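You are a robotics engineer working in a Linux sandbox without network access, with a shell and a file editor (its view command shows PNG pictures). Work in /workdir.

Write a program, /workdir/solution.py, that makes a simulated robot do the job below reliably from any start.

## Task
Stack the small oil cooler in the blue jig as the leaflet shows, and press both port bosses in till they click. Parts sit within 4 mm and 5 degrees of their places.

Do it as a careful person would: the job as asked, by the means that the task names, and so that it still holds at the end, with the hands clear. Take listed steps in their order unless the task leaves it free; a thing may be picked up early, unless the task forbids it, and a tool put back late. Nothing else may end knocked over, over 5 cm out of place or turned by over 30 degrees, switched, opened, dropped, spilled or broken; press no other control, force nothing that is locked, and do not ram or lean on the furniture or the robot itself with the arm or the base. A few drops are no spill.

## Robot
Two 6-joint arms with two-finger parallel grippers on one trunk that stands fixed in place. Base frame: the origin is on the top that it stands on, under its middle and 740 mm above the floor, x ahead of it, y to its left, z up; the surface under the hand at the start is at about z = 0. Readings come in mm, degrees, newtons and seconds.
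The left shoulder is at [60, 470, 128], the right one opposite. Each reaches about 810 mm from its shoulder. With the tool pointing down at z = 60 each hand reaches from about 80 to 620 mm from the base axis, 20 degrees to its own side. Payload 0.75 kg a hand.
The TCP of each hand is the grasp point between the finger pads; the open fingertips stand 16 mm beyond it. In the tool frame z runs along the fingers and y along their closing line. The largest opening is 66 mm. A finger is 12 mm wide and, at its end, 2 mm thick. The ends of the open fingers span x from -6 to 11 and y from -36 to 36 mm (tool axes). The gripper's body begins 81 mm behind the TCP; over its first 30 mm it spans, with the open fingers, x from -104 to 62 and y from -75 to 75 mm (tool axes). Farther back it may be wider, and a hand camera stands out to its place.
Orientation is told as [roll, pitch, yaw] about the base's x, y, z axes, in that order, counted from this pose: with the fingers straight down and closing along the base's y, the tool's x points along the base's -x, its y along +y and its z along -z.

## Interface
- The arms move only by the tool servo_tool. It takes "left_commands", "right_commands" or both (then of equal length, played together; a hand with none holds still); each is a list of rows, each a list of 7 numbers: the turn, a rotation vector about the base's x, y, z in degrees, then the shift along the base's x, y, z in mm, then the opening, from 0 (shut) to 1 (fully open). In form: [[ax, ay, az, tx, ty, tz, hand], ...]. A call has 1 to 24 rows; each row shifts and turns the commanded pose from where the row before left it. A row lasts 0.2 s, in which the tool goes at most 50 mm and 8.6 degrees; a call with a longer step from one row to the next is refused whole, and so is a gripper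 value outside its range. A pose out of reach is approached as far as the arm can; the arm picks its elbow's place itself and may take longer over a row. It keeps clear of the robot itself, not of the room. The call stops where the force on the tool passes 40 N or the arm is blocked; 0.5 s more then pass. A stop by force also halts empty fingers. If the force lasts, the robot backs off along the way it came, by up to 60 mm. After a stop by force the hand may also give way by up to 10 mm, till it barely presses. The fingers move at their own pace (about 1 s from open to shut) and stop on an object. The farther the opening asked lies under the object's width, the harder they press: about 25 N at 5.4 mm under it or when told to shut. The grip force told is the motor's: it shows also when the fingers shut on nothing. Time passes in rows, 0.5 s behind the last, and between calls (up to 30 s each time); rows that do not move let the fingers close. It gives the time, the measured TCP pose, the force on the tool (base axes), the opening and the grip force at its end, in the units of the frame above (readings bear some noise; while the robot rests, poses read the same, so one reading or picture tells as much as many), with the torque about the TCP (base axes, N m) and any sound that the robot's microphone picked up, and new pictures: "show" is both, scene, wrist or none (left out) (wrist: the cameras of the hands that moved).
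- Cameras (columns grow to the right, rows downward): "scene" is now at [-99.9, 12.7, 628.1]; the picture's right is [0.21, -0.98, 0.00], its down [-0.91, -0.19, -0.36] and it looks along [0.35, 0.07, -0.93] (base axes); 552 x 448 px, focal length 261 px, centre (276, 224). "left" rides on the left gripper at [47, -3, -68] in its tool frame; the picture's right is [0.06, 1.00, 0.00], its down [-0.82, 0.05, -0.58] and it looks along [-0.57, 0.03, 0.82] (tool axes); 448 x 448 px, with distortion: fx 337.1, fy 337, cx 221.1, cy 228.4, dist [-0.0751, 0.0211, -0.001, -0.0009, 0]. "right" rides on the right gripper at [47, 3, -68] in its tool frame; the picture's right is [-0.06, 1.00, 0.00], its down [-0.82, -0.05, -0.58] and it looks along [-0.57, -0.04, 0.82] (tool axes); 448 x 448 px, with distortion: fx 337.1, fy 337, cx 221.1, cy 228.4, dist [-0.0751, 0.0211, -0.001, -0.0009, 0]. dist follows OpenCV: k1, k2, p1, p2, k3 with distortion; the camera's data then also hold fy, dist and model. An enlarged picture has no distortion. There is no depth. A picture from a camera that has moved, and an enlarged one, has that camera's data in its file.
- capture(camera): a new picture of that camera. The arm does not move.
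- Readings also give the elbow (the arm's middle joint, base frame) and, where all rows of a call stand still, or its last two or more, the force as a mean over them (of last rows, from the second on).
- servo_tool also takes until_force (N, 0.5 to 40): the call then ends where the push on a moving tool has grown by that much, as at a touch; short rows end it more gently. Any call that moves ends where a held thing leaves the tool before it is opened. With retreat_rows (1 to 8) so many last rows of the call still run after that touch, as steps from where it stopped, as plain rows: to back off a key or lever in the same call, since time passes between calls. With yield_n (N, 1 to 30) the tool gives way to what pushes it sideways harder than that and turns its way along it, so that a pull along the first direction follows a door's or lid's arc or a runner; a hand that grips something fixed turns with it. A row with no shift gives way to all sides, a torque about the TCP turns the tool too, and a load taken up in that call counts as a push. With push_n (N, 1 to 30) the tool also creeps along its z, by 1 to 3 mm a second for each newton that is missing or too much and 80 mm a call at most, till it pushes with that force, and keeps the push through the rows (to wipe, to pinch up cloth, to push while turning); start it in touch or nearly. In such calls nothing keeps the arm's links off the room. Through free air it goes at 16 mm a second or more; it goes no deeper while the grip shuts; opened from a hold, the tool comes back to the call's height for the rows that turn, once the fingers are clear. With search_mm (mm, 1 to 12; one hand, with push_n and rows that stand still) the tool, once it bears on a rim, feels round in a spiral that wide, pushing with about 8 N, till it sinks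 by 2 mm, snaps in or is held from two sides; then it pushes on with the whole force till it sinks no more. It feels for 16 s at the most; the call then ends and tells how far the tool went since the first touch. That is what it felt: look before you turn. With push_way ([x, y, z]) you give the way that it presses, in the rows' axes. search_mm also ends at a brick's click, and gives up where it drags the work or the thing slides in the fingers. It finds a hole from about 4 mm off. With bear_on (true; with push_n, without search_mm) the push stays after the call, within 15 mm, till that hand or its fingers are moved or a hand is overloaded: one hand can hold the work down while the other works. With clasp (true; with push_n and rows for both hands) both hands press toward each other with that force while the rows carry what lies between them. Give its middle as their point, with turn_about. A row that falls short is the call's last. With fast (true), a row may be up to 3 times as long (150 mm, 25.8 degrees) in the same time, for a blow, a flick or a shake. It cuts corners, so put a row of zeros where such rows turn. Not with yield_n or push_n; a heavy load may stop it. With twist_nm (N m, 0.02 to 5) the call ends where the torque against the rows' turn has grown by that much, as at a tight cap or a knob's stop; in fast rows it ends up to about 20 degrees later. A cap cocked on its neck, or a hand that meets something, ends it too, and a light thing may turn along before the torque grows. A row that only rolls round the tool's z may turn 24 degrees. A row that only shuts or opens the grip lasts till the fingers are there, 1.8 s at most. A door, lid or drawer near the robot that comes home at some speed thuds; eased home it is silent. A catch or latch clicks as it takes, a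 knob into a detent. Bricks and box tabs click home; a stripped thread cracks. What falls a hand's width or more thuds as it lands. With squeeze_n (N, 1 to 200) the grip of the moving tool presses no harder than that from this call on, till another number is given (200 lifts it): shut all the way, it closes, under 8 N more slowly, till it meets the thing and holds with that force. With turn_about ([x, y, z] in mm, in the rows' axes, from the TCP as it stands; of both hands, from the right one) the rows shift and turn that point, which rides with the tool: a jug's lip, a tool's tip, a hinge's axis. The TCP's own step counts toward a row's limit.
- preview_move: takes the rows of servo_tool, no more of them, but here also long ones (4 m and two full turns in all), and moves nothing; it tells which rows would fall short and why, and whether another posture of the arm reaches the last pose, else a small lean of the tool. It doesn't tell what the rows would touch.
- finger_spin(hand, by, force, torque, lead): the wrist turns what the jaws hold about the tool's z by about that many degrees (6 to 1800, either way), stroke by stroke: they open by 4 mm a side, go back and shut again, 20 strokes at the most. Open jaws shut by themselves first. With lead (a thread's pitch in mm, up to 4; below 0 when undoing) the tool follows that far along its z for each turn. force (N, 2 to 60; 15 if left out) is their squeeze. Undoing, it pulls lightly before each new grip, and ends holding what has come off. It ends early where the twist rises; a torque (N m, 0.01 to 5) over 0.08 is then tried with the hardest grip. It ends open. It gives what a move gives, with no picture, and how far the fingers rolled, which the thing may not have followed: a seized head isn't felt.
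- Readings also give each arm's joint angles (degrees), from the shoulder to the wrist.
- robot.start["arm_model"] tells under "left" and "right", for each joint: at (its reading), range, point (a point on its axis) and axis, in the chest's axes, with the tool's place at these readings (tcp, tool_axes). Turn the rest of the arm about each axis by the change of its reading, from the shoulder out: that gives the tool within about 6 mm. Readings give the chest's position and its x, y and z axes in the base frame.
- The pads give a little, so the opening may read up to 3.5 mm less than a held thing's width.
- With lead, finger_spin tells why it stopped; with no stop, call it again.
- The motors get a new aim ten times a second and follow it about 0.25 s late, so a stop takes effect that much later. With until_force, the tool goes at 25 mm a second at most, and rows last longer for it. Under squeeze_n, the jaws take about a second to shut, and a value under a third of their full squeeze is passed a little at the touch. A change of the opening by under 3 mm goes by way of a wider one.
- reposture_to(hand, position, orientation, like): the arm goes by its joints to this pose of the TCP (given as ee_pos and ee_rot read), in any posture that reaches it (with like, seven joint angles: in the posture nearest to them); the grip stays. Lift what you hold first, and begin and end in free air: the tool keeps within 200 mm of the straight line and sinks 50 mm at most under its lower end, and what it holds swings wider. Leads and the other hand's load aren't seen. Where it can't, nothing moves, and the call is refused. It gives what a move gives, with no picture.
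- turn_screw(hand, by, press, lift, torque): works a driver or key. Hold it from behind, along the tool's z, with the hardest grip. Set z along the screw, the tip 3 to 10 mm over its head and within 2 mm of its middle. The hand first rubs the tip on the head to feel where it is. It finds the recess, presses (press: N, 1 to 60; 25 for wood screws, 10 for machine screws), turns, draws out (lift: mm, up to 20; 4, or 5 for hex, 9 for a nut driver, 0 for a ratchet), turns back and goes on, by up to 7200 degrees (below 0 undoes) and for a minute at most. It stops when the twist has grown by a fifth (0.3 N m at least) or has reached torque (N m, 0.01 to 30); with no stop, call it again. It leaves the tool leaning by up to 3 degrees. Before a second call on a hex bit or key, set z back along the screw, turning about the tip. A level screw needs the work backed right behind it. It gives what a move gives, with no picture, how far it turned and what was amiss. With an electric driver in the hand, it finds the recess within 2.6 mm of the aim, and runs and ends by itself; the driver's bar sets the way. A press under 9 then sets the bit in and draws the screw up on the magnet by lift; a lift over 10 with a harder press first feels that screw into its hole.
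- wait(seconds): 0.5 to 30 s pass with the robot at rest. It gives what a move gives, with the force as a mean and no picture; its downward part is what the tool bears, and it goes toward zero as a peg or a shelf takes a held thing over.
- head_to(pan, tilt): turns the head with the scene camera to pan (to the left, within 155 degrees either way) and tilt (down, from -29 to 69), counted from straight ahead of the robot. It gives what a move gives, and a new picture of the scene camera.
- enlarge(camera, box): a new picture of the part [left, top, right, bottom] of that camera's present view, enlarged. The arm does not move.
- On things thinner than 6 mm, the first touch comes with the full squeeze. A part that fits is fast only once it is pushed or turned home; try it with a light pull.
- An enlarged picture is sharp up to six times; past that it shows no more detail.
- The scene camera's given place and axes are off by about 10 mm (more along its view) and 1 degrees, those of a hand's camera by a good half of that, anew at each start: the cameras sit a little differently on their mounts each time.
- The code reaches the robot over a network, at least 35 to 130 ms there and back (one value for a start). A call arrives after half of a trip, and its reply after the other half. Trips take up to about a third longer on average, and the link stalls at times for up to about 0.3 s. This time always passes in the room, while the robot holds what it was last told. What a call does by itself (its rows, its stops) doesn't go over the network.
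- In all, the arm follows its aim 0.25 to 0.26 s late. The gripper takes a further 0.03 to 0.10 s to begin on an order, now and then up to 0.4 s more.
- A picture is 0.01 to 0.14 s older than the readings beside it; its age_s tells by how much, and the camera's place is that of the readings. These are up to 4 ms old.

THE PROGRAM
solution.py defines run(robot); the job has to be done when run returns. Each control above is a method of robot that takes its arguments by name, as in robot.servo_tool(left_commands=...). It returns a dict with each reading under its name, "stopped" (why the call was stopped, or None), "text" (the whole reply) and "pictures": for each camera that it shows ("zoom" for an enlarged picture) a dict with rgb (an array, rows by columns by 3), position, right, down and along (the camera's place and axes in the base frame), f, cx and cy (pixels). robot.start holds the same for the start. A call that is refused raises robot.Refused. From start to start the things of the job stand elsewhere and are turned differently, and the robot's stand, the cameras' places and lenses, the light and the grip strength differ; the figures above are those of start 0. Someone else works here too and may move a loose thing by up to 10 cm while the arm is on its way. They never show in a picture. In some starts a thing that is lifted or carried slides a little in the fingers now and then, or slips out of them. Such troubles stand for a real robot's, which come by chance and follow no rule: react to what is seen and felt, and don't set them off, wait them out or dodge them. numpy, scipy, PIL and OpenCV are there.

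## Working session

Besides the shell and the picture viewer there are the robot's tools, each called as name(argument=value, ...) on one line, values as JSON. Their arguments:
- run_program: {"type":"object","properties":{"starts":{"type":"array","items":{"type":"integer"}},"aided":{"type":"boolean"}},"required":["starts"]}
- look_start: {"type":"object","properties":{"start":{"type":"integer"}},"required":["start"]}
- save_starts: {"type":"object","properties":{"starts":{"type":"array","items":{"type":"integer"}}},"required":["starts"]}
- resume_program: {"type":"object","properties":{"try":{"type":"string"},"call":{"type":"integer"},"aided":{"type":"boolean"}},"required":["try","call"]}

Start 0 reads:
time: 0.0
left_ee_pos: [302.4, 184.2, 260.8]
left_ee_rot: [0.5, 0.4, 0.0]
left_wrist_force: [-0.5, -0.1, -1.1]
left_torque: [-0.02, 0.0, -0.02]
left_finger_gap: 66.1
left_grip_force: 0.1
left_joint angles: [49.7, 3.8, 0.0, 79.1, 0.0, 97.8, 49.6]
left_elbow: [108.7, 408.4, 423.6]
right_ee_pos: [396.5, -470.4, 257.1]
right_ee_rot: [-0.1, 0.6, 0.2]
right_wrist_force: [-0.2, 0.1, -0.2]
right_torque: [0.01, 0.02, -0.01]
right_finger_gap: 66.1
right_grip_force: 0.1
right_joint angles: [0.0, -3.8, 0.0, 88.9, -0.1, 95.5, -0.2]
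right_elbow: [98.2, -471.7, 430.8]
chest position: [0.2, 0.0, 128.1]
chest axes: [[1.0, 0.0, 0.0], [0.0, 1.0, 0.0], [0.0, 0.0, 1.0]]
head pan, tilt: [11.9, 68.8]
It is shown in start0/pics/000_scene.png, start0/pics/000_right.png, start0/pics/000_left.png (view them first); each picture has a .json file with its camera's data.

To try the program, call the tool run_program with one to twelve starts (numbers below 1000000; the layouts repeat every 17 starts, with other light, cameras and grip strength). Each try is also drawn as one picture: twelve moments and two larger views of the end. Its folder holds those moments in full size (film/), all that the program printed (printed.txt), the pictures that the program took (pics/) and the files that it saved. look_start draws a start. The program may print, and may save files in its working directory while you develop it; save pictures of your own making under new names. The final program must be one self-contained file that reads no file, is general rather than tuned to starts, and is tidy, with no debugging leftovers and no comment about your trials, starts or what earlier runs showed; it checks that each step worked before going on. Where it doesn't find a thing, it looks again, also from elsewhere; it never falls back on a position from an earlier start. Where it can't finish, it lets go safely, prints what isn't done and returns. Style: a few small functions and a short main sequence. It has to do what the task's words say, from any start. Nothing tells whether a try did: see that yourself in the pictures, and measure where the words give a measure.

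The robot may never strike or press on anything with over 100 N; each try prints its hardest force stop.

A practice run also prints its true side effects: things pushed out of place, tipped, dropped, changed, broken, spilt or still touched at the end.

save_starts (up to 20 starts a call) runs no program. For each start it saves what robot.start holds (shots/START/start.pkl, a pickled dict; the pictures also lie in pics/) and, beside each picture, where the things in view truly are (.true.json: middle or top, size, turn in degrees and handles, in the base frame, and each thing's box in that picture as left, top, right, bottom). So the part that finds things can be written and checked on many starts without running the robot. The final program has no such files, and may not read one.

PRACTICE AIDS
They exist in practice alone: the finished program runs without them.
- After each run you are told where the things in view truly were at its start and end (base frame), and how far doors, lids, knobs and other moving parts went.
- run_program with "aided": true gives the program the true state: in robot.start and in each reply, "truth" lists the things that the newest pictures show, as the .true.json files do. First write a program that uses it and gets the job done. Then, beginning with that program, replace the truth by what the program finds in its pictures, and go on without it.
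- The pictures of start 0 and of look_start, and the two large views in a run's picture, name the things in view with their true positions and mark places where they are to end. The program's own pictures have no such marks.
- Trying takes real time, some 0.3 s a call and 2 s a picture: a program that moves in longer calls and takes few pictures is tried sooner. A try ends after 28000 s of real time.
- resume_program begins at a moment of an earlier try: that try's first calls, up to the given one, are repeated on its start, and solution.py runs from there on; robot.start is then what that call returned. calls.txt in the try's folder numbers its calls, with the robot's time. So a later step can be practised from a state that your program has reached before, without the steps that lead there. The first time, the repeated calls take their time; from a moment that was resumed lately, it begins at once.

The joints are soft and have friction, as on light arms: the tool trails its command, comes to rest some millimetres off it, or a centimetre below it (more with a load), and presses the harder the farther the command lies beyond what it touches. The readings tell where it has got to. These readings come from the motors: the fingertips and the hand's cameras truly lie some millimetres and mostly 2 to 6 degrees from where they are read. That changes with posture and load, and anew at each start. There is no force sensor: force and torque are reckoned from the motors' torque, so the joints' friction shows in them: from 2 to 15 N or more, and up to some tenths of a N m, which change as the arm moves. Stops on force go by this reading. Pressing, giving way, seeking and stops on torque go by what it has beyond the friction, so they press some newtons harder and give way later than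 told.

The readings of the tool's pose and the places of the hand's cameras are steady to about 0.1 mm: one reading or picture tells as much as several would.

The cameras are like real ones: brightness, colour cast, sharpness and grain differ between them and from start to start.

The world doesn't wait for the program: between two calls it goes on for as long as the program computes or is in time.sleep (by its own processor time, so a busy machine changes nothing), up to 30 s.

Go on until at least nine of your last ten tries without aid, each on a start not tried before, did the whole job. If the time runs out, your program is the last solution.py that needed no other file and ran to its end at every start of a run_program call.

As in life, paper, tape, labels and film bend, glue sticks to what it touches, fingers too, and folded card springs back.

```bash
cd /workdir; ls -laR . | head -50; cat start0/pics/*.json; nproc; free -g; python3 -c "import cv2,scipy,numpy,sys;print(cv2.__version__,scipy.__version__,numpy.__version__,sys.version)"
```

```text
.:
total 16
drwxr-xr-x  4 agent agent 4096 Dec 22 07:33 .
drwxr-xr-x 22 root  root  4096 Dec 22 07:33 ..
drwxr-xr-x  2 agent agent 4096 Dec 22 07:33 pics
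drwxr-xr-x  3 agent agent 4096 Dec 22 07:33 start0

./pics:
total 8
drwxr-xr-x 2 agent agent 4096 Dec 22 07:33 .
drwxr-xr-x 4 agent agent 4096 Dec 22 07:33 ..

./start0:
total 12
drwxr-xr-x 3 agent agent 4096 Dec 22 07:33 .
drwxr-xr-x 4 agent agent 4096 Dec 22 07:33 ..
drwxr-xr-x 2 agent agent 4096 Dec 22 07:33 pics

./start0/pics:
total 788
drwxr-xr-x 2 agent agent   4096 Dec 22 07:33 .
drwxr-xr-x 3 agent agent   4096 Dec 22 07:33 ..
-rw-r--r-- 1 agent agent    272 Jan  1  1970 000_left.json
-rw-r--r-- 1 agent agent 239877 Jan  1  1970 000_left.png
-rw-r--r-- 1 agent agent    277 Jan  1  1970 000_right.json
-rw-r--r-- 1 agent agent 187531 Jan  1  1970 000_right.png
-rw-r--r-- 1 agent agent    192 Jan  1  1970 000_scene.json
-rw-r--r-- 1 agent agent 353123 Jan  1  1970 000_scene.png
{"position": [255.8, 181.8, 329.9], "right": [-0.0597, 0.9982, 0.0095], "down": [0.82, 0.0436, 0.5708], "along": [0.5693, 0.0418, -0.8211], "f": 337.1, "cx": 221.1, "cy": 228.4, "fy": 337.0, "dist": [-0.0751, 0.0211, -0.001, -0.0009, 0], "model": "radial", "age_s": 0.122}{"position": [349.7, -467.4, 326.9], "right": [0.0559, 0.9985, -0.0019], "down": [0.8219, -0.0449, 0.5678], "along": [0.5669, -0.0333, -0.8231], "f": 337.1, "cx": 221.1, "cy": 228.4, "fy": 337.0, "dist": [-0.0751, 0.0211, -0.001, -0.0009, 0], "model": "radial", "age_s": 0.114}{"position": [-99.9, 12.7, 628.1], "right": [0.2066, -0.9784, 0.0], "down": [-0.9119, -0.1926, -0.3624], "along": [0.3545, 0.0749, -0.932], "f": 260.8, "cx": 276.0, "cy": 224.0, "age_s": 0.13}2
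               total        used        free      shared  buff/cache   available
Mem:               3           0           3           0           0           3
Swap:              0           0           0
4.12.0 1.16.1 2.3.5 3.13.15 (main, Aug  5 2026, 12:25:43) [GCC 15.3.0]
```

View /workdir/start0/pics/000_scene.png

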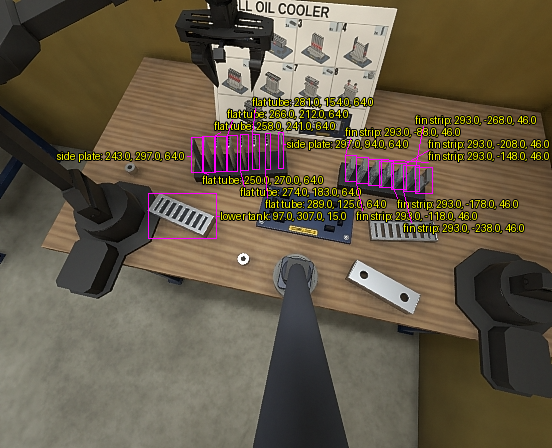

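View /workdir/start0/pics/000_left.png

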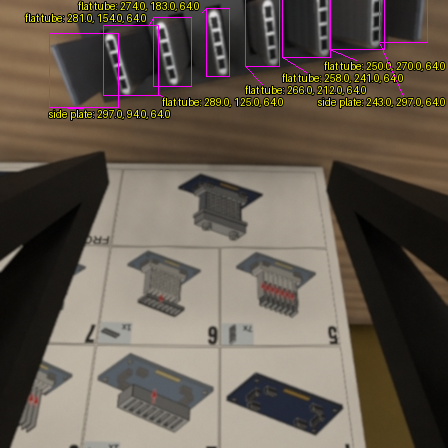

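View /workdir/start0/pics/000_right.png

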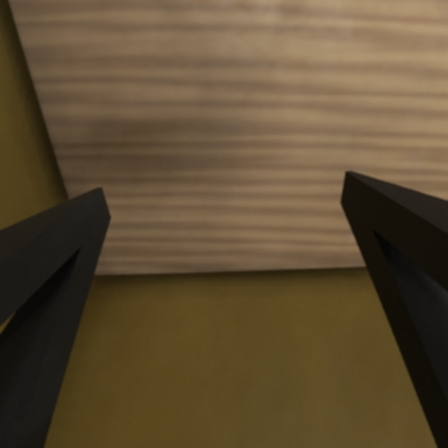

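save_starts(starts=[0,1,2,3,4,5,6,7,8,9,10,11,12,13,14,15,16])

```text
shots/0: start.pkl, pics/000_scene.true.json, pics/000_right.true.json, pics/000_left.true.json
shots/1: start.pkl, pics/000_scene.true.json, pics/000_right.true.json, pics/000_left.true.json
shots/2: start.pkl, pics/000_scene.true.json, pics/000_right.true.json, pics/000_left.true.json
shots/3: start.pkl, pics/000_scene.true.json, pics/000_right.true.json, pics/000_left.true.json
shots/4: start.pkl, pics/000_scene.true.json, pics/000_right.true.json, pics/000_left.true.json
shots/5: start.pkl, pics/000_scene.true.json, pics/000_right.true.json, pics/000_left.true.json
shots/6: start.pkl, pics/000_scene.true.json, pics/000_right.true.json, pics/000_left.true.json
shots/7: start.pkl, pics/000_scene.true.json, pics/000_right.true.json, pics/000_left.true.json
shots/8: start.pkl, pics/000_scene.true.json, pics/000_right.true.json, pics/000_left.true.json
shots/9: start.pkl, pics/000_scene.true.json, pics/000_right.true.json, pics/000_left.true.json
shots/10: start.pkl, pics/000_scene.true.json, pics/000_right.true.json, pics/000_left.true.json
shots/11: start.pkl, pics/000_scene.true.json, pics/000_right.true.json, pics/000_left.true.json
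shots/12: start.pkl, pics/000_scene.true.json, pics/000_right.true.json, pics/000_left.true.json
shots/13: start.pkl, pics/000_scene.true.json, pics/000_right.true.json, pics/000_left.true.json
shots/14: start.pkl, pics/000_scene.true.json, pics/000_right.true.json, pics/000_left.true.json
shots/15: start.pkl, pics/000_scene.true.json, pics/000_right.true.json, pics/000_left.true.json
shots/16: start.pkl, pics/000_scene.true.json, pics/000_right.true.json, pics/000_left.true.json
```

look_start(start=1)

```text
time: 0.0
left_ee_pos: [322.5, 146.8, 217.6]
left_ee_rot: [0.6, 0.5, 0.0]
left_wrist_force: [-0.7, 0.0, 0.2]
left_torque: [0.01, 0.02, 0.0]
left_finger_gap: 65.8
left_grip_force: 0.1
left_joint angles: [50.9, 11.7, 0.0, 76.8, 0.0, 92.2, 50.9]
left_elbow: [133.5, 375.2, 408.6]
right_ee_pos: [340.1, -99.0, 216.8]
right_ee_rot: [-0.6, 0.3, 0.0]
right_wrist_force: [-0.9, 0.6, 0.1]
right_torque: [0.0, 0.01, -0.01]
right_finger_gap: 66.1
right_grip_force: 0.0
right_joint angles: [53.0, 22.4, 0.0, 61.2, -0.1, 97.2, 53.0]
right_elbow: [161.8, -334.8, 381.5]
chest position: [0.0, 0.0, 128.0]
chest axes: [[1.0, 0.0004, 0.0], [-0.0004, 1.0, 0.0], [0.0, 0.0, 1.0]]
head pan, tilt: [2.2, 66.5]
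pictures: runs/002_start1/pics/000_scene.png, runs/002_start1/pics/000_right.png, runs/002_start1/pics/000_left.png
```

```bash
cd /workdir; python3 -c "
import json,pickle
for c in ['scene','left','right']:
    d=json.load(open(f'shots/0/pics/000_{c}.true.json'))
    print(c, type(d))
    if isinstance(d,dict):
        for k,v in d.items():
            if isinstance(v,list):
                print(k)
                for x in v: print('  ',x)
            else: print(k,v)
    else:
        for x in d: print('  ',x)
s=pickle.load(open('shots/0/start.pkl','rb'))
for k,v in s.items():
    if k=='pictures':
        for c,p in v.items(): print(c,{a:(b if a!='rgb' else b.shape) for a,b in p.items()})
    else: print(k,v)
"
```

```text
scene <class 'dict'>
time_s 0.0
things
   {'name': 'lower tank', 'centre': [97.0, 307.0, 15.0], 'size': [160.0, 54.0, 30.0], 'yaw': 78.0, 'tilt': 0, 'foot_top_z': [0.0, 30.0], 'box': [148, 193, 216, 238]}
   {'name': 'flat tube', 'centre': [250.0, 270.0, 64.0], 'size': [8.0, 36.0, 116.0], 'yaw': -75.0, 'tilt': 0, 'foot_top_z': [6.0, 122.0], 'box': [202, 136, 215, 172]}
   {'name': 'flat tube', 'centre': [258.0, 241.0, 64.0], 'size': [8.0, 36.0, 116.0], 'yaw': -75.0, 'tilt': 0, 'foot_top_z': [6.0, 122.0], 'box': [214, 136, 226, 171]}
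   {'name': 'flat tube', 'centre': [266.0, 212.0, 64.0], 'size': [8.0, 36.0, 116.0], 'yaw': -75.0, 'tilt': 0, 'foot_top_z': [6.0, 122.0], 'box': [227, 135, 237, 171]}
   {'name': 'flat tube', 'centre': [274.0, 183.0, 64.0], 'size': [8.0, 36.0, 116.0], 'yaw': -75.0, 'tilt': 0, 'foot_top_z': [6.0, 122.0], 'box': [240, 134, 248, 170]}
   {'name': 'flat tube', 'centre': [281.0, 154.0, 64.0], 'size': [8.0, 36.0, 116.0], 'yaw': -75.0, 'tilt': 0, 'foot_top_z': [6.0, 122.0], 'box': [252, 134, 259, 169]}
   {'name': 'flat tube', 'centre': [289.0, 125.0, 64.0], 'size': [8.0, 36.0, 116.0], 'yaw': -75.0, 'tilt': 0, 'foot_top_z': [6.0, 122.0], 'box': [265, 133, 270, 169]}
   {'name': 'side plate', 'centre': [243.0, 297.0, 64.0], 'size': [4.0, 36.0, 116.0], 'yaw': -75.0, 'tilt': 2, 'foot_top_z': [6.0, 122.0], 'box': [191, 137, 203, 172]}
   {'name': 'side plate', 'centre': [297.0, 94.0, 64.0], 'size': [4.0, 36.0, 116.0], 'yaw': -75.0, 'tilt': 2, 'foot_top_z': [6.0, 122.0], 'box': [278, 132, 283, 168]}
   {'name': 'fin strip', 'centre': [293.0, -88.0, 46.0], 'size': [10.0, 36.0, 80.0], 'yaw': -90.0, 'tilt': 0, 'foot_top_z': [6.0, 86.0], 'box': [345, 155, 356, 181]}
   {'name': 'fin strip', 'centre': [293.0, -118.0, 46.0], 'size': [10.0, 36.0, 80.0], 'yaw': -90.0, 'tilt': 0, 'foot_top_z': [6.0, 86.0], 'box': [356, 157, 368, 183]}
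   {'name': 'fin strip', 'centre': [293.0, -148.0, 46.0], 'size': [10.0, 36.0, 80.0], 'yaw': -90.0, 'tilt': 0, 'foot_top_z': [6.0, 86.0], 'box': [368, 159, 381, 185]}
   {'name': 'fin strip', 'centre': [293.0, -178.0, 46.0], 'size': [10.0, 36.0, 80.0], 'yaw': -90.0, 'tilt': 0, 'foot_top_z': [6.0, 86.0], 'box': [379, 161, 393, 187]}
   {'name': 'fin strip', 'centre': [293.0, -208.0, 46.0], 'size': [10.0, 36.0, 80.0], 'yaw': -90.0, 'tilt': 0, 'foot_top_z': [6.0, 86.0], 'box': [391, 163, 406, 189]}
   {'name': 'fin strip', 'centre': [293.0, -238.0, 46.0], 'size': [10.0, 36.0, 80.0], 'yaw': -90.0, 'tilt': 0, 'foot_top_z': [6.0, 86.0], 'box': [403, 165, 419, 191]}
   {'name': 'fin strip', 'centre': [293.0, -268.0, 46.0], 'size': [10.0, 36.0, 80.0], 'yaw': -90.0, 'tilt': 0, 'foot_top_z': [6.0, 86.0], 'box': [415, 167, 432, 193]}
left <class 'dict'>
time_s 0.0
things
   {'name': 'lower tank', 'centre': [97.0, 307.0, 15.0], 'size': [160.0, 54.0, 30.0], 'yaw': 78.0, 'tilt': 0, 'foot_top_z': [0.0, 30.0]}
   {'name': 'flat tube', 'centre': [250.0, 270.0, 64.0], 'size': [8.0, 36.0, 116.0], 'yaw': -75.0, 'tilt': 0, 'foot_top_z': [6.0, 122.0], 'box': [329, -5, 384, 49]}
   {'name': 'flat tube', 'centre': [258.0, 241.0, 64.0], 'size': [8.0, 36.0, 116.0], 'yaw': -75.0, 'tilt': 0, 'foot_top_z': [6.0, 122.0], 'box': [282, -6, 330, 57]}
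   {'name': 'flat tube', 'centre': [266.0, 212.0, 64.0], 'size': [8.0, 36.0, 116.0], 'yaw': -75.0, 'tilt': 0, 'foot_top_z': [6.0, 122.0], 'box': [245, -3, 279, 66]}
   {'name': 'flat tube', 'centre': [274.0, 183.0, 64.0], 'size': [8.0, 36.0, 116.0], 'yaw': -75.0, 'tilt': 0, 'foot_top_z': [6.0, 122.0], 'box': [206, 8, 229, 76]}
   {'name': 'flat tube', 'centre': [281.0, 154.0, 64.0], 'size': [8.0, 36.0, 116.0], 'yaw': -75.0, 'tilt': 0, 'foot_top_z': [6.0, 122.0], 'box': [153, 17, 191, 86]}
   {'name': 'flat tube', 'centre': [289.0, 125.0, 64.0], 'size': [8.0, 36.0, 116.0], 'yaw': -75.0, 'tilt': 0, 'foot_top_z': [6.0, 122.0], 'box': [103, 25, 158, 95]}
   {'name': 'side plate', 'centre': [243.0, 297.0, 64.0], 'size': [4.0, 36.0, 116.0], 'yaw': -75.0, 'tilt': 2, 'foot_top_z': [6.0, 122.0], 'box': [379, -4, 427, 42]}
   {'name': 'side plate', 'centre': [297.0, 94.0, 64.0], 'size': [4.0, 36.0, 116.0], 'yaw': -75.0, 'tilt': 2, 'foot_top_z': [6.0, 122.0], 'box': [49, 33, 118, 107]}
   {'name': 'fin strip', 'centre': [293.0, -88.0, 46.0], 'size': [10.0, 36.0, 80.0], 'yaw': -90.0, 'tilt': 0, 'foot_top_z': [6.0, 86.0]}
   {'name': 'fin strip', 'centre': [293.0, -118.0, 46.0], 'size': [10.0, 36.0, 80.0], 'yaw': -90.0, 'tilt': 0, 'foot_top_z': [6.0, 86.0]}
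   {'name': 'fin strip', 'centre': [293.0, -148.0, 46.0], 'size': [10.0, 36.0, 80.0], 'yaw': -90.0, 'tilt': 0, 'foot_top_z': [6.0, 86.0]}
   {'name': 'fin strip', 'centre': [293.0, -178.0, 46.0], 'size': [10.0, 36.0, 80.0], 'yaw': -90.0, 'tilt': 0, 'foot_top_z': [6.0, 86.0]}
   {'name': 'fin strip', 'centre': [293.0, -208.0, 46.0], 'size': [10.0, 36.0, 80.0], 'yaw': -90.0, 'tilt': 0, 'foot_top_z': [6.0, 86.0]}
   {'name': 'fin strip', 'centre': [293.0, -238.0, 46.0], 'size': [10.0, 36.0, 80.0], 'yaw': -90.0, 'tilt': 0, 'foot_top_z': [6.0, 86.0]}
   {'name': 'fin strip', 'centre': [293.0, -268.0, 46.0], 'size': [10.0, 36.0, 80.0], 'yaw': -90.0, 'tilt': 0, 'foot_top_z': [6.0, 86.0]}
right <class 'dict'>
time_s 0.0
things
   {'name': 'lower tank', 'centre': [97.0, 307.0, 15.0], 'size': [160.0, 54.0, 30.0], 'yaw': 78.0, 'tilt': 0, 'foot_top_z': [0.0, 30.0]}
   {'name': 'flat tube', 'centre': [250.0, 270.0, 64.0], 'size': [8.0, 36.0, 116.0], 'yaw': -75.0, 'tilt': 0, 'foot_top_z': [6.0, 122.0]}
   {'name': 'flat tube', 'centre': [258.0, 241.0, 64.0], 'size': [8.0, 36.0, 116.0], 'yaw': -75.0, 'tilt': 0, 'foot_top_z': [6.0, 122.0]}
   {'name': 'flat tube', 'centre': [266.0, 212.0, 64.0], 'size': [8.0, 36.0, 116.0], 'yaw': -75.0, 'tilt': 0, 'foot_top_z': [6.0, 122.0]}
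   {'name': 'flat tube', 'centre': [274.0, 183.0, 64.0], 'size': [8.0, 36.0, 116.0], 'yaw': -75.0, 'tilt': 0, 'foot_top_z': [6.0, 122.0]}
   {'name': 'flat tube', 'centre': [281.0, 154.0, 64.0], 'size': [8.0, 36.0, 116.0], 'yaw': -75.0, 'tilt': 0, 'foot_top_z': [6.0, 122.0]}
   {'name': 'flat tube', 'centre': [289.0, 125.0, 64.0], 'size': [8.0, 36.0, 116.0], 'yaw': -75.0, 'tilt': 0, 'foot_top_z': [6.0, 122.0]}
   {'name': 'side plate', 'centre': [243.0, 297.0, 64.0], 'size': [4.0, 36.0, 116.0], 'yaw': -75.0, 'tilt': 2, 'foot_top_z': [6.0, 122.0]}
   {'name': 'side plate', 'centre': [297.0, 94.0, 64.0], 'size': [4.0, 36.0, 116.0], 'yaw': -75.0, 'tilt': 2, 'foot_top_z': [6.0, 122.0]}
   {'name': 'fin strip', 'centre': [293.0, -88.0, 46.0], 'size': [10.0, 36.0, 80.0], 'yaw': -90.0, 'tilt': 0, 'foot_top_z': [6.0, 86.0]}
   {'name': 'fin strip', 'centre': [293.0, -118.0, 46.0], 'size': [10.0, 36.0, 80.0], 'yaw': -90.0, 'tilt': 0, 'foot_top_z': [6.0, 86.0]}
   {'name': 'fin strip', 'centre': [293.0, -148.0, 46.0], 'size': [10.0, 36.0, 80.0], 'yaw': -90.0, 'tilt': 0, 'foot_top_z': [6.0, 86.0]}
   {'name': 'fin strip', 'centre': [293.0, -178.0, 46.0], 'size': [10.0, 36.0, 80.0], 'yaw': -90.0, 'tilt': 0, 'foot_top_z': [6.0, 86.0]}
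   {'name': 'fin strip', 'centre': [293.0, -208.0, 46.0], 'size': [10.0, 36.0, 80.0], 'yaw': -90.0, 'tilt': 0, 'foot_top_z': [6.0, 86.0]}
   {'name': 'fin strip', 'centre': [293.0, -238.0, 46.0], 'size': [10.0, 36.0, 80.0], 'yaw': -90.0, 'tilt': 0, 'foot_top_z': [6.0, 86.0]}
   {'name': 'fin strip', 'centre': [293.0, -268.0, 46.0], 'size': [10.0, 36.0, 80.0], 'yaw': -90.0, 'tilt': 0, 'foot_top_z': [6.0, 86.0]}
stopped None
text time: 0.0
left_ee_pos: [302.4, 184.2, 260.8]
left_ee_rot: [0.5, 0.4, 0.0]
left_wrist_force: [-0.5, -0.1, -1.1]
left_torque: [-0.02, 0.0, -0.02]
left_finger_gap: 66.1
left_grip_force: 0.1
left_joint angles: [49.7, 3.8, 0.0, 79.1, 0.0, 97.8, 49.6]
left_elbow: [108.7, 408.4, 423.6]
right_ee_pos: [396.5, -470.4, 257.1]
right_ee_rot: [-0.1, 0.6, 0.2]
right_wrist_force: [-0.2, 0.1, -0.2]
right_torque: [0.01, 0.02, -0.01]
right_finger_gap: 66.1
right_grip_force: 0.1
right_joint angles: [0.0, -3.8, 0.0, 88.9, -0.1, 95.5, -0.2]
right_elbow: [98.2, -471.7, 430.8]
chest position: [0.2, 0.0, 128.1]
chest axes: [[1.0, 0.0, 0.0], [0.0, 1.0, 0.0], [0.0, 0.0, 1.0]]
head pan, tilt: [11.9, 68.8]
time 0.0
left_ee_pos [302.4, 184.2, 260.8]
left_ee_rot [0.5, 0.4, 0.0]
left_wrist_force [-0.5, -0.1, -1.1]
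left_torque [-0.02, 0.0, -0.02]
left_finger_gap 66.1
left_grip_force 0.1
left_joint angles [49.7, 3.8, 0.0, 79.1, 0.0, 97.8, 49.6]
left_elbow [108.7, 408.4, 423.6]
right_ee_pos [396.5, -470.4, 257.1]
right_ee_rot [-0.1, 0.6, 0.2]
right_wrist_force [-0.2, 0.1, -0.2]
right_torque [0.01, 0.02, -0.01]
right_finger_gap 66.1
right_grip_force 0.1
right_joint angles [0.0, -3.8, 0.0, 88.9, -0.1, 95.5, -0.2]
right_elbow [98.2, -471.7, 430.8]
chest position [0.2, 0.0, 128.1]
chest axes [[1.0, 0.0, 0.0], [0.0, 1.0, 0.0], [0.0, 0.0, 1.0]]
head pan, tilt [11.9, 68.8]
scene {'position': array([-99.9,  12.7, 628.1]), 'right': array([ 0.2066, -0.9784,  0.    ]), 'down': array([-0.9119, -0.1926, -0.3624]), 'along': array([ 0.3545,  0.0749, -0.932 ]), 'f': 260.8, 'cx': 276.0, 'cy': 224.0, 'age_s': 0.13, 'rgb': (448, 552, 3)}
right {'position': array([ 349.7, -467.4,  326.9]), 'right': array([ 0.0559,  0.9985, -0.0019]), 'down': array([ 0.8219, -0.0449,  0.5678]), 'along': array([ 0.5669, -0.0333, -0.8231]), 'f': 337.1, 'cx': 221.1, 'cy': 228.4, 'fy': 337.0, 'dist': array([-0.0751,  0.0211, -0.001 , -0.0009,  0.    ]), 'model': 'radial', 'age_s': 0.114, 'rgb': (448, 448, 3)}
left {'position': array([255.8, 181.8, 329.9]), 'right': array([-0.0597,  0.9982,  0.0095]), 'down': array([0.82  , 0.0436, 0.5708]), 'along': array([ 0.5693,  0.0418, -0.8211]), 'f': 337.1, 'cx': 221.1, 'cy': 228.4, 'fy': 337.0, 'dist': array([-0.0751,  0.0211, -0.001 , -0.0009,  0.    ]), 'model': 'radial', 'age_s': 0.122, 'rgb': (448, 448, 3)}
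arm_model {'left': {'at': [49.68, 3.82, 0.0, 79.07, 0.01, 97.76, 49.59], 'range': [[-175.0, 175.0], [-104.0, 70.0], [0.0, 0.0], [2.0, 178.0], [-175.0, 175.0], [-105.0, 126.0], [-175.0, 175.0]], 'point': [[60.0, 470.0, -48.0], [60.0, 470.0, 0.0], [60.0, 470.0, 0.0], [111.4, 409.5, 295.4], [239.8, 258.2, 320.2], [304.0, 182.5, 332.5], [303.2, 183.4, 227.8]], 'axis': [[0.0, 0.0, -1.0], [0.7624, 0.6471, 0.0], [0.0, 0.0, 0.0], [0.7624, 0.6471, 0.0], [-0.6421, 0.7565, -0.1238], [0.7624, 0.6471, -0.0002], [0.0075, -0.0085, 0.9999]], 'slides': [False, False, False, False, False, False, False], 'tcp': [302.6, 184.2, 132.8], 'tool_axes': [[-1.0, 0.0007, 0.0067], [0.0007, 1.0, 0.0085], [-0.0067, 0.0085, -0.9999]]}, 'right': {'at': [0.0, -3.77, 0.0, 88.88, -0.13, 95.5, -0.23], 'range': [[-175.0, 175.0], [-104.0, 70.0], [0.0, 0.0], [2.0, 178.0], [-175.0, 175.0], [-105.0, 126.0], [-175.0, 175.0]], 'point': [[60.0, -470.0, -48.0], [60.0, -470.0, 0.0], [60.0, -470.0, 0.0], [99.7, -470.0, 303.3], [299.0, -470.0, 320.4], [398.6, -470.0, 328.9], [397.5, -470.2, 224.2]], 'axis': [[0.0, 0.0, 1.0], [0.0, 1.0, 0.0], [0.0, 0.0, 0.0], [0.0, 1.0, 0.0], [0.9964, 0.0, 0.0853], [0.0002, 1.0, -0.0023], [-0.0105, -0.0023, -0.9999]], 'slides': [False, False, False, False, False, False, False], 'tcp': [396.6, -470.4, 129.2], 'tool_axes': [[-0.9999, -0.003, 0.0097], [-0.003, 1.0, -0.0022], [-0.0097, -0.0023, -1.0]]}}
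```

```bash
cd /workdir; mkdir -p tmp; python3 -c "
import pickle,cv2,numpy as np
ims=[]
for i in range(17):
    s=pickle.load(open(f'shots/{i}/start.pkl','rb'))
    im=s['pictures']['scene']['rgb'][:340,:,::-1].copy()
    cv2.putText(im,str(i),(5,25),0,0.8,(0,255,255),2)
    ims.append(im)
ims.append(ims[0]*0)
cv2.imwrite('tmp/a.png',np.vstack([np.hstack(ims[i:i+3]) for i in range(0,9,3)]))
cv2.imwrite('tmp/b.png',np.vstack([np.hstack(ims[i:i+3]) for i in range(9,18,3)]))
"
```

```text
(no output)
```

View /workdir/tmp/a.png

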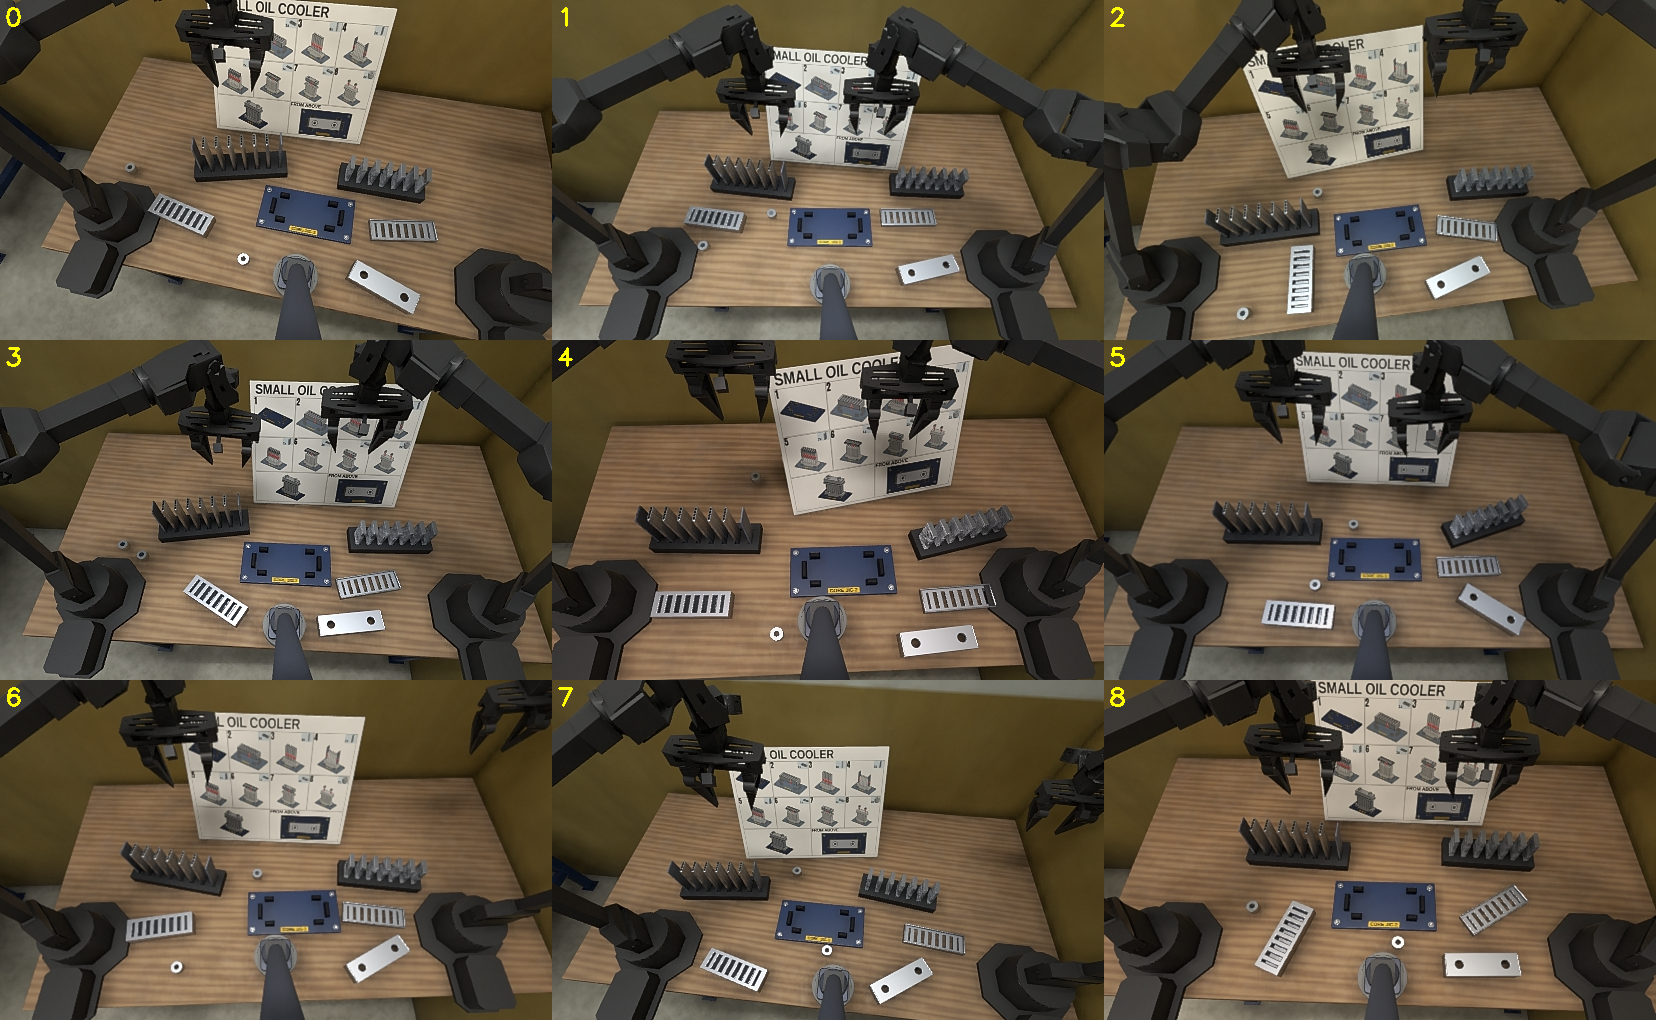

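View /workdir/tmp/b.png

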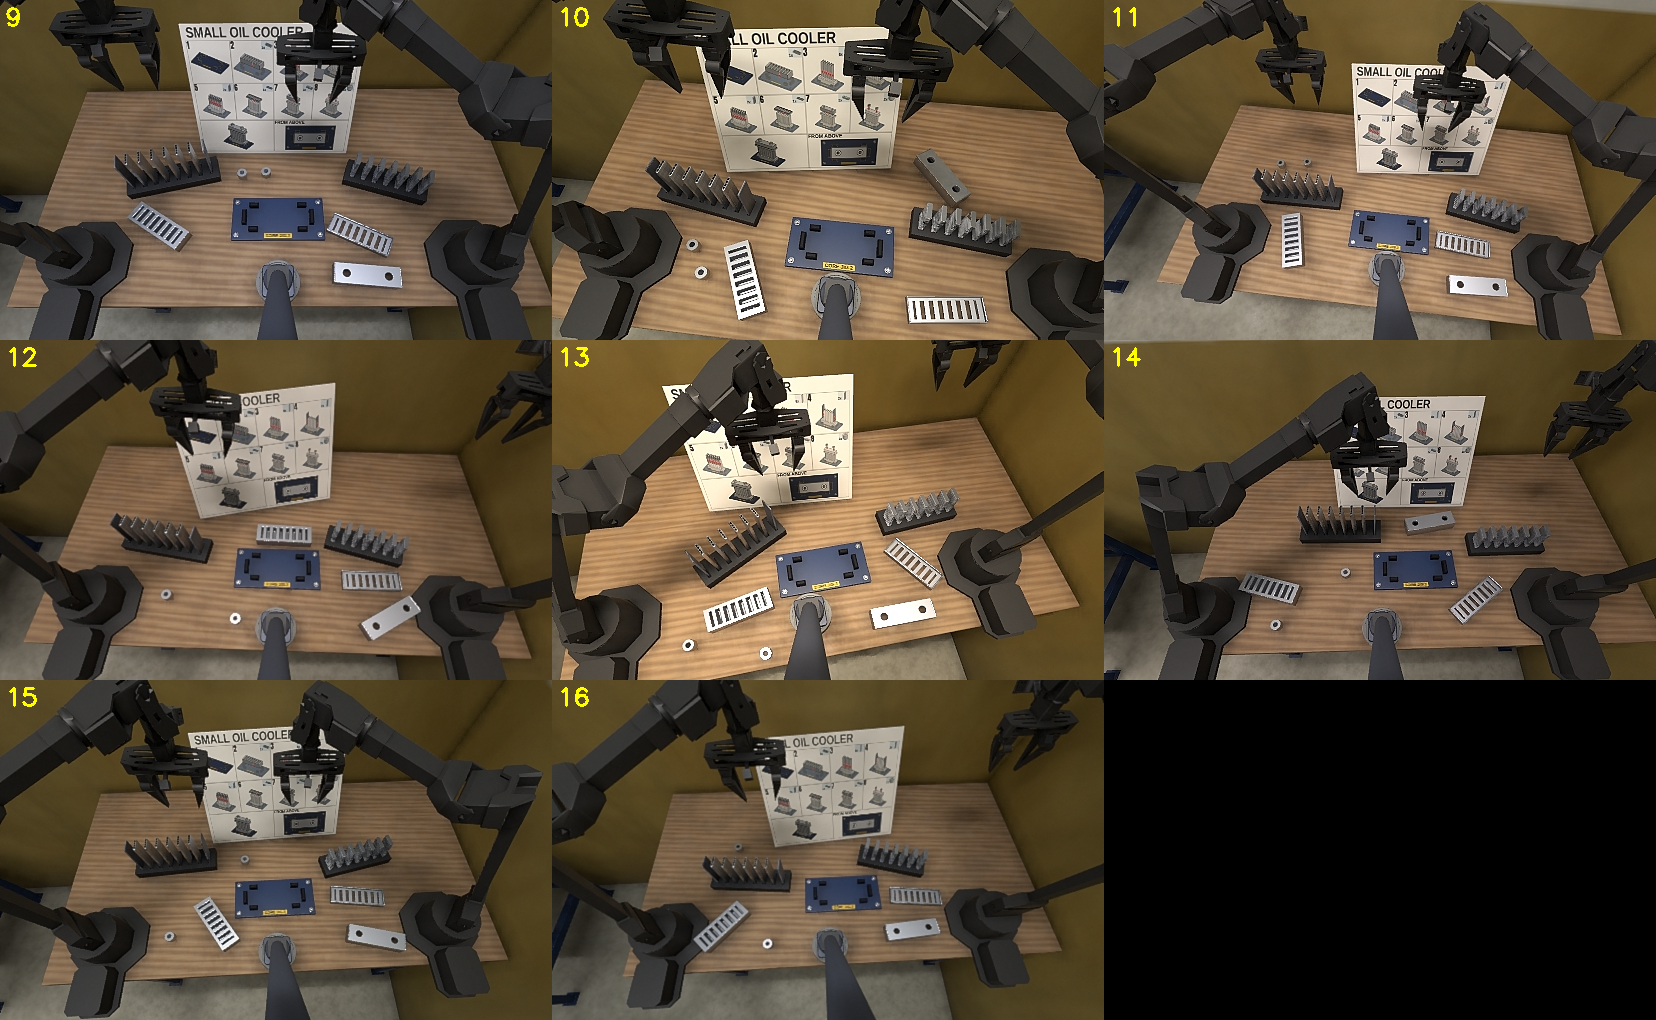

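```bash
cd /workdir; cat > solution.py <<'EOF'
import numpy as np, json, pickle
def run(robot):
    s=robot.start
    print(json.dumps(s.get('truth')))
    r=robot.servo_tool(left_commands=[[0,0,0,0,25,5,1]]*8, right_commands=[[0,0,0,0,-25,5,1]]*8, show='both')
    print(r['text'])
    r=robot.head_to(pan=0,tilt=45)
    print(r['text'])
    for box in ([190,100,370,280],[190,110,280,200],[270,110,360,200],[190,180,280,270],[270,180,360,270]):
        r=robot.enlarge(camera='scene',box=box)
        print(r['text'], {k:(v if k!='rgb' else v.shape) for k,v in r['pictures']['zoom'].items()})
    r=robot.head_to(pan=0,tilt=69)
    for box in ([220,170,340,270],[120,160,240,260],[320,160,440,260],[320,220,440,320],[140,120,260,220],[320,120,440,220]):
        r=robot.enlarge(camera='scene',box=box)
    print(json.dumps(r.get('truth')))
EOF
```

```text
(no output)
```

run_program(starts=[1], aided=true)

```text
start 1: the program ran to its end; ended at 7 s after 14 calls; force stops 0; side effects: none; picture: runs/003_start1/film.png
truly, at the start (base frame, mm): lower tank middle [185.0, 330.0, 15.0], turned 83.0 degrees; flat tube middle [315.0, 312.0, 64.0], turned -97.0 degrees; flat tube middle [311.0, 282.0, 64.0], turned -97.0 degrees; flat tube middle [308.0, 252.0, 64.0], turned -97.0 degrees; flat tube middle [304.0, 223.0, 64.0], turned -97.0 degrees; flat tube middle [301.0, 193.0, 64.0], turned -97.0 degrees; flat tube middle [298.0, 163.0, 64.0], turned -97.0 degrees; side plate middle [318.0, 340.0, 64.0], turned -97.0 degrees; side plate middle [294.0, 131.0, 64.0], turned -97.0 degrees; fin strip middle [312.0, -209.0, 46.0], turned -92.0 degrees; fin strip middle [311.0, -239.0, 46.0], turned -92.0 degrees; fin strip middle [310.0, -269.0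, 46.0], turned -92.0 degrees; fin strip middle [308.0, -299.0, 46.0], turned -92.0 degrees; fin strip middle [307.0, -329.0, 46.0], turned -92.0 degrees; fin strip middle [306.0, -359.0, 46.0], turned -92.0 degrees; fin strip middle [305.0, -389.0, 46.0], turned -92.0 degrees
truly, at the end (base frame, mm): lower tank middle [185.0, 330.0, 15.0], turned 83.0 degrees; flat tube middle [315.0, 312.0, 64.0], turned -97.0 degrees; flat tube middle [311.0, 282.0, 64.0], turned -97.0 degrees; flat tube middle [308.0, 252.0, 64.0], turned -97.0 degrees; flat tube middle [304.0, 223.0, 64.0], turned -97.0 degrees; flat tube middle [301.0, 193.0, 64.0], turned -97.0 degrees; flat tube middle [298.0, 163.0, 64.0], turned -97.0 degrees; side plate middle [318.0, 340.0, 64.0], turned -97.0 degrees; side plate middle [294.0, 131.0, 64.0], turned -97.0 degrees; fin strip middle [312.0, -209.0, 46.0], turned -92.0 degrees; fin strip middle [311.0, -239.0, 46.0], turned -92.0 degrees; fin strip middle [310.0, -269.0, 46.0], turned -92.0 degrees; fin strip middle [308.0, -299.0, 46.0], turned -92.0 degrees; fin strip middle [307.0, -329.0, 46.0], turned -92.0 degrees; fin strip middle [306.0, -359.0, 46.0], turned -92.0 degrees; fin strip middle [305.0, -389.0, 46.0], turned -92.0 degrees
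52, 3)}
4.98 times; it has an f, cx and cy of its own {'position': array([-6.810e+01, -1.000e-01,  6.603e+02]), 'right': array([-0.0013, -1.    ,  0.    ]), 'down': array([-0.7075,  0.0009, -0.7067]), 'along': array([ 0.7067, -0.0009, -0.7075]), 'f': 1143.8, 'cx': 81.9, 'cy': 219.0, 'age_s': 0.11, 'rgb': (448, 552, 3)}
[{"name": "lower tank", "centre": [185.0, 330.0, 15.0], "size": [160.0, 54.0, 30.0], "yaw": 83.0, "tilt": 0, "foot_top_z": [0.0, 30.0]}, {"name": "flat tube", "centre": [315.0, 312.0, 64.0], "size": [8.0, 36.0, 116.0], "yaw": -97.0, "tilt": 0, "foot_top_z": [6.0, 122.0]}, {"name": "flat tube", "centre": [311.0, 282.0, 64.0], "size": [8.0, 36.0, 116.0], "yaw": -97.0, "tilt": 0, "foot_top_z": [6.0, 122.0]}, {"name": "flat tube", "centre": [308.0, 252.0, 64.0], "size": [8.0, 36.0, 116.0], "yaw": -97.0, "tilt": 0, "foot_top_z": [6.0, 122.0]}, {"name": "flat tube", "centre": [304.0, 223.0, 64.0], "size": [8.0, 36.0, 116.0], "yaw": -97.0, "tilt": 0, "foot_top_z": [6.0, 122.0]}, {"name": "flat tube", "centre": [301.0, 193.0, 64.0], "size": [8.0, 36.0, 116.0], "yaw": -97.0, "tilt": 0, "foot_top_z": [6.0, 122.0]}, {"name": "flat tube", "centre": [298.0, 163.0, 64.0], "size": [8.0, 36.0, 116.0], "yaw": -97.0, "tilt": 0, "foot_top_z": [6.0, 122.0]}, {"name": "side plate", "centre": [318.0, 340.0, 64.0], "size": [4.0, 36.0, 116.0], "yaw": -97.0, "tilt": 2, "foot_top_z": [6.0, 122.0]}, {"name": "side plate", "centre": [294.0, 131.0, 64.0], "size": [4.0, 36.0, 116.0], "yaw": -97.0, "tilt": 2, "foot_top_z": [6.0, 122.0]}, {"name": "fin strip", "centre": [312.0, -209.0, 46.0], "size": [10.0, 36.0, 80.0], "yaw": -92.0, "tilt": 0, "foot_top_z": [6.0, 86.0]}, {"name": "fin strip", "centre": [311.0, -239.0, 46.0], "size": [10.0, 36.0, 80.0], "yaw": -92.0, "tilt": 0, "foot_top_z":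 [6.0, 86.0]}, {"name": "fin strip", "centre": [310.0, -269.0, 46.0], "size": [10.0, 36.0, 80.0], "yaw": -92.0, "tilt": 0, "foot_top_z": [6.0, 86.0]}, {"name": "fin strip", "centre": [308.0, -299.0, 46.0], "size": [10.0, 36.0, 80.0], "yaw": -92.0, "tilt": 0, "foot_top_z": [6.0, 86.0]}, {"name": "fin strip", "centre": [307.0, -329.0, 46.0], "size": [10.0, 36.0, 80.0], "yaw": -92.0, "tilt": 0, "foot_top_z": [6.0, 86.0]}, {"name": "fin strip", "centre": [306.0, -359.0, 46.0], "size": [10.0, 36.0, 80.0], "yaw": -92.0, "tilt": 0, "foot_top_z": [6.0, 86.0]}, {"name": "fin strip", "centre": [305.0, -389.0, 46.0], "size": [10.0, 36.0, 80.0], "yaw": -92.0, "tilt": 0, "foot_top_z": [6.0, 86.0]}]
```

```bash
cd /workdir; ls -R runs/003_start1; cat runs/003_start1/calls.txt; cut -c1-300 runs/003_start1/printed.txt | head -60
```

```text
runs/003_start1:
calls.txt
film
film.png
pics
printed.txt
solution.py

runs/003_start1/film:
00_0s.png
01_0s.png
02_2s.png
03_2s.png
04_2s.png
05_4s.png
06_4s.png
07_6s.png
08_6s.png
09_6s.png
10_7s.png
11_7s.png

runs/003_start1/pics:
000_left.json
000_left.png
000_right.json
000_right.png
000_scene.json
000_scene.png
001_left.json
001_left.png
001_right.json
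001_right.png
001_scene.json
001_scene.png
002_scene.json
002_scene.png
003_zoom.json
003_zoom.png
004_zoom.json
004_zoom.png
005_zoom.json
005_zoom.png
006_zoom.json
006_zoom.png
007_zoom.json
007_zoom.png
008_scene.json
008_scene.png
009_zoom.json
009_zoom.png
010_zoom.json
010_zoom.png
011_zoom.json
011_zoom.png
012_zoom.json
012_zoom.png
013_zoom.json
013_zoom.png
014_zoom.json
014_zoom.png
1 2.2 s servo_tool
2 3.6 s head_to
3 3.7 s enlarge
4 3.9 s enlarge
5 4.0 s enlarge
6 4.1 s enlarge
7 4.3 s enlarge
8 5.7 s head_to
9 5.8 s enlarge
10 6.0 s enlarge
11 6.1 s enlarge
12 6.2 s enlarge
13 6.4 s enlarge
14 6.5 s enlarge
[{"name": "lower tank", "centre": [185.0, 330.0, 15.0], "size": [160.0, 54.0, 30.0], "yaw": 83.0, "tilt": 0, "foot_top_z": [0.0, 30.0]}, {"name": "flat tube", "centre": [315.0, 312.0, 64.0], "size": [8.0, 36.0, 116.0], "yaw": -97.0, "tilt": 0, "foot_top_z": [6.0, 122.0]}, {"name": "flat tube", "cent
time: 2.2
left_ee_pos: [326.5, 345.3, 258.5]
left_ee_rot: [0.2, 1.0, 0.0]
left_wrist_force: [4.7, -1.8, 1.6]
left_torque: [-0.06, -0.15, 0.02]
left_finger_gap: 65.8
left_grip_force: 0.1
left_joint angles: [24.9, -11.4, 0.0, 96.7, 0.3, 95.7, 24.8]
left_elbow: [60.4, 473.0, 433.1]
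right_ee_pos: [343.5, -296.2, 257.5]
right_ee_rot: [-0.4, 0.4, 0.0]
right_wrist_force: [4.4, 2.8, 2.4]
right_torque: [0.08, -0.16, -0.02]
right_finger_gap: 66.1
right_grip_force: 0.0
right_joint angles: [31.6, -4.5, 0.0, 89.7, -0.1, 95.5, 31.5]
right_elbow: [91.2, -450.2, 431.9]
left joints allow a turn about the tool's z of: [200.0, -150.0]
right joints allow a turn about the tool's z of: [140.0, -200.0]
chest position: [0.0, 0.0, 128.0]
chest axes: [[1.0, 0.0, 0.0], [0.0, 1.0, 0.0], [0.0, 0.0, 1.0]]
head pan, tilt: [2.2, 66.5]
time: 3.6
left_ee_pos: [326.5, 346.3, 258.4]
left_ee_rot: [0.2, 1.1, 0.0]
left_wrist_force: [4.6, -2.9, 2.4]
left_torque: [-0.01, -0.13, -0.01]
left_finger_gap: 65.8
left_grip_force: 0.1
left_joint angles: [24.8, -11.5, 0.0, 96.8, 0.3, 95.8, 24.8]
left_elbow: [59.9, 471.0, 435.7]
right_ee_pos: [343.3, -297.3, 257.4]
right_ee_rot: [-0.4, 0.5, -0.1]
right_wrist_force: [4.7, 2.6, 1.0]
right_torque: [0.07, -0.18, -0.01]
right_finger_gap: 66.1
right_grip_force: 0.0
right_joint angles: [31.4, -4.6, 0.0, 89.8, -0.1, 95.5, 31.4]
right_elbow: [89.6, -452.2, 432.1]
chest position: [0.0, 0.0, 128.0]
chest axes: [[1.0, 0.0, 0.0], [0.0, 1.0, 0.0], [0.0, 0.0, 1.0]]
head pan, tilt: [-0.1, 45.0]
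2.49 times; it has an f, cx and cy of its own {'position': array([-6.810e+01, -1.000e-01,  6.603e+02]), 'right': array([-0.0013, -1.    ,  0.    ]), 'down': array([-0.7075,  0.0009, -0.7067]), 'along': array([ 0.7067, -0.0009, -0.7075]), 'f': 571.9, 'cx': 266.0, 'cy': 308.6, 'age_s': 0.09, 'rgb': (4
4.98 times; it has an f, cx and cy of its own {'position': array([-6.810e+01, -1.000e-01,  6.603e+02]), 'right': array([-0.0013, -1.    ,  0.    ]), 'down': array([-0.7075,  0.0009, -0.7067]), 'along': array([ 0.7067, -0.0009, -0.7075]), 'f': 1143.8, 'cx': 480.1, 'cy': 567.5, 'age_s': 0.087, 'rgb': 
4.98 times; it has an f, cx and cy of its own {'position': array([-6.810e+01, -1.000e-01,  6.603e+02]), 'right': array([-0.0013, -1.    ,  0.    ]), 'down': array([-0.7075,  0.0009, -0.7067]), 'along': array([ 0.7067, -0.0009, -0.7075]), 'f': 1143.8, 'cx': 81.9, 'cy': 567.5, 'age_s': 0.107, 'rgb': (
4.98 times; it has an f, cx and cy of its own {'position': array([-6.810e+01, -1.000e-01,  6.603e+02]), 'right': array([-0.0013, -1.    ,  0.    ]), 'down': array([-0.7075,  0.0009, -0.7067]), 'along': array([ 0.7067, -0.0009, -0.7075]), 'f': 1143.8, 'cx': 480.1, 'cy': 219.0, 'age_s': 0.113, 'rgb': 
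4.98 times; it has an f, cx and cy of its own {'position': array([-6.810e+01, -1.000e-01,  6.603e+02]), 'right': array([-0.0013, -1.    ,  0.    ]), 'down': array([-0.7075,  0.0009, -0.7067]), 'along': array([ 0.7067, -0.0009, -0.7075]), 'f': 1143.8, 'cx': 81.9, 'cy': 219.0, 'age_s': 0.11, 'rgb': (4
[{"name": "lower tank", "centre": [185.0, 330.0, 15.0], "size": [160.0, 54.0, 30.0], "yaw": 83.0, "tilt": 0, "foot_top_z": [0.0, 30.0]}, {"name": "flat tube", "centre": [315.0, 312.0, 64.0], "size": [8.0, 36.0, 116.0], "yaw": -97.0, "tilt": 0, "foot_top_z": [6.0, 122.0]}, {"name": "flat tube", "cent
```

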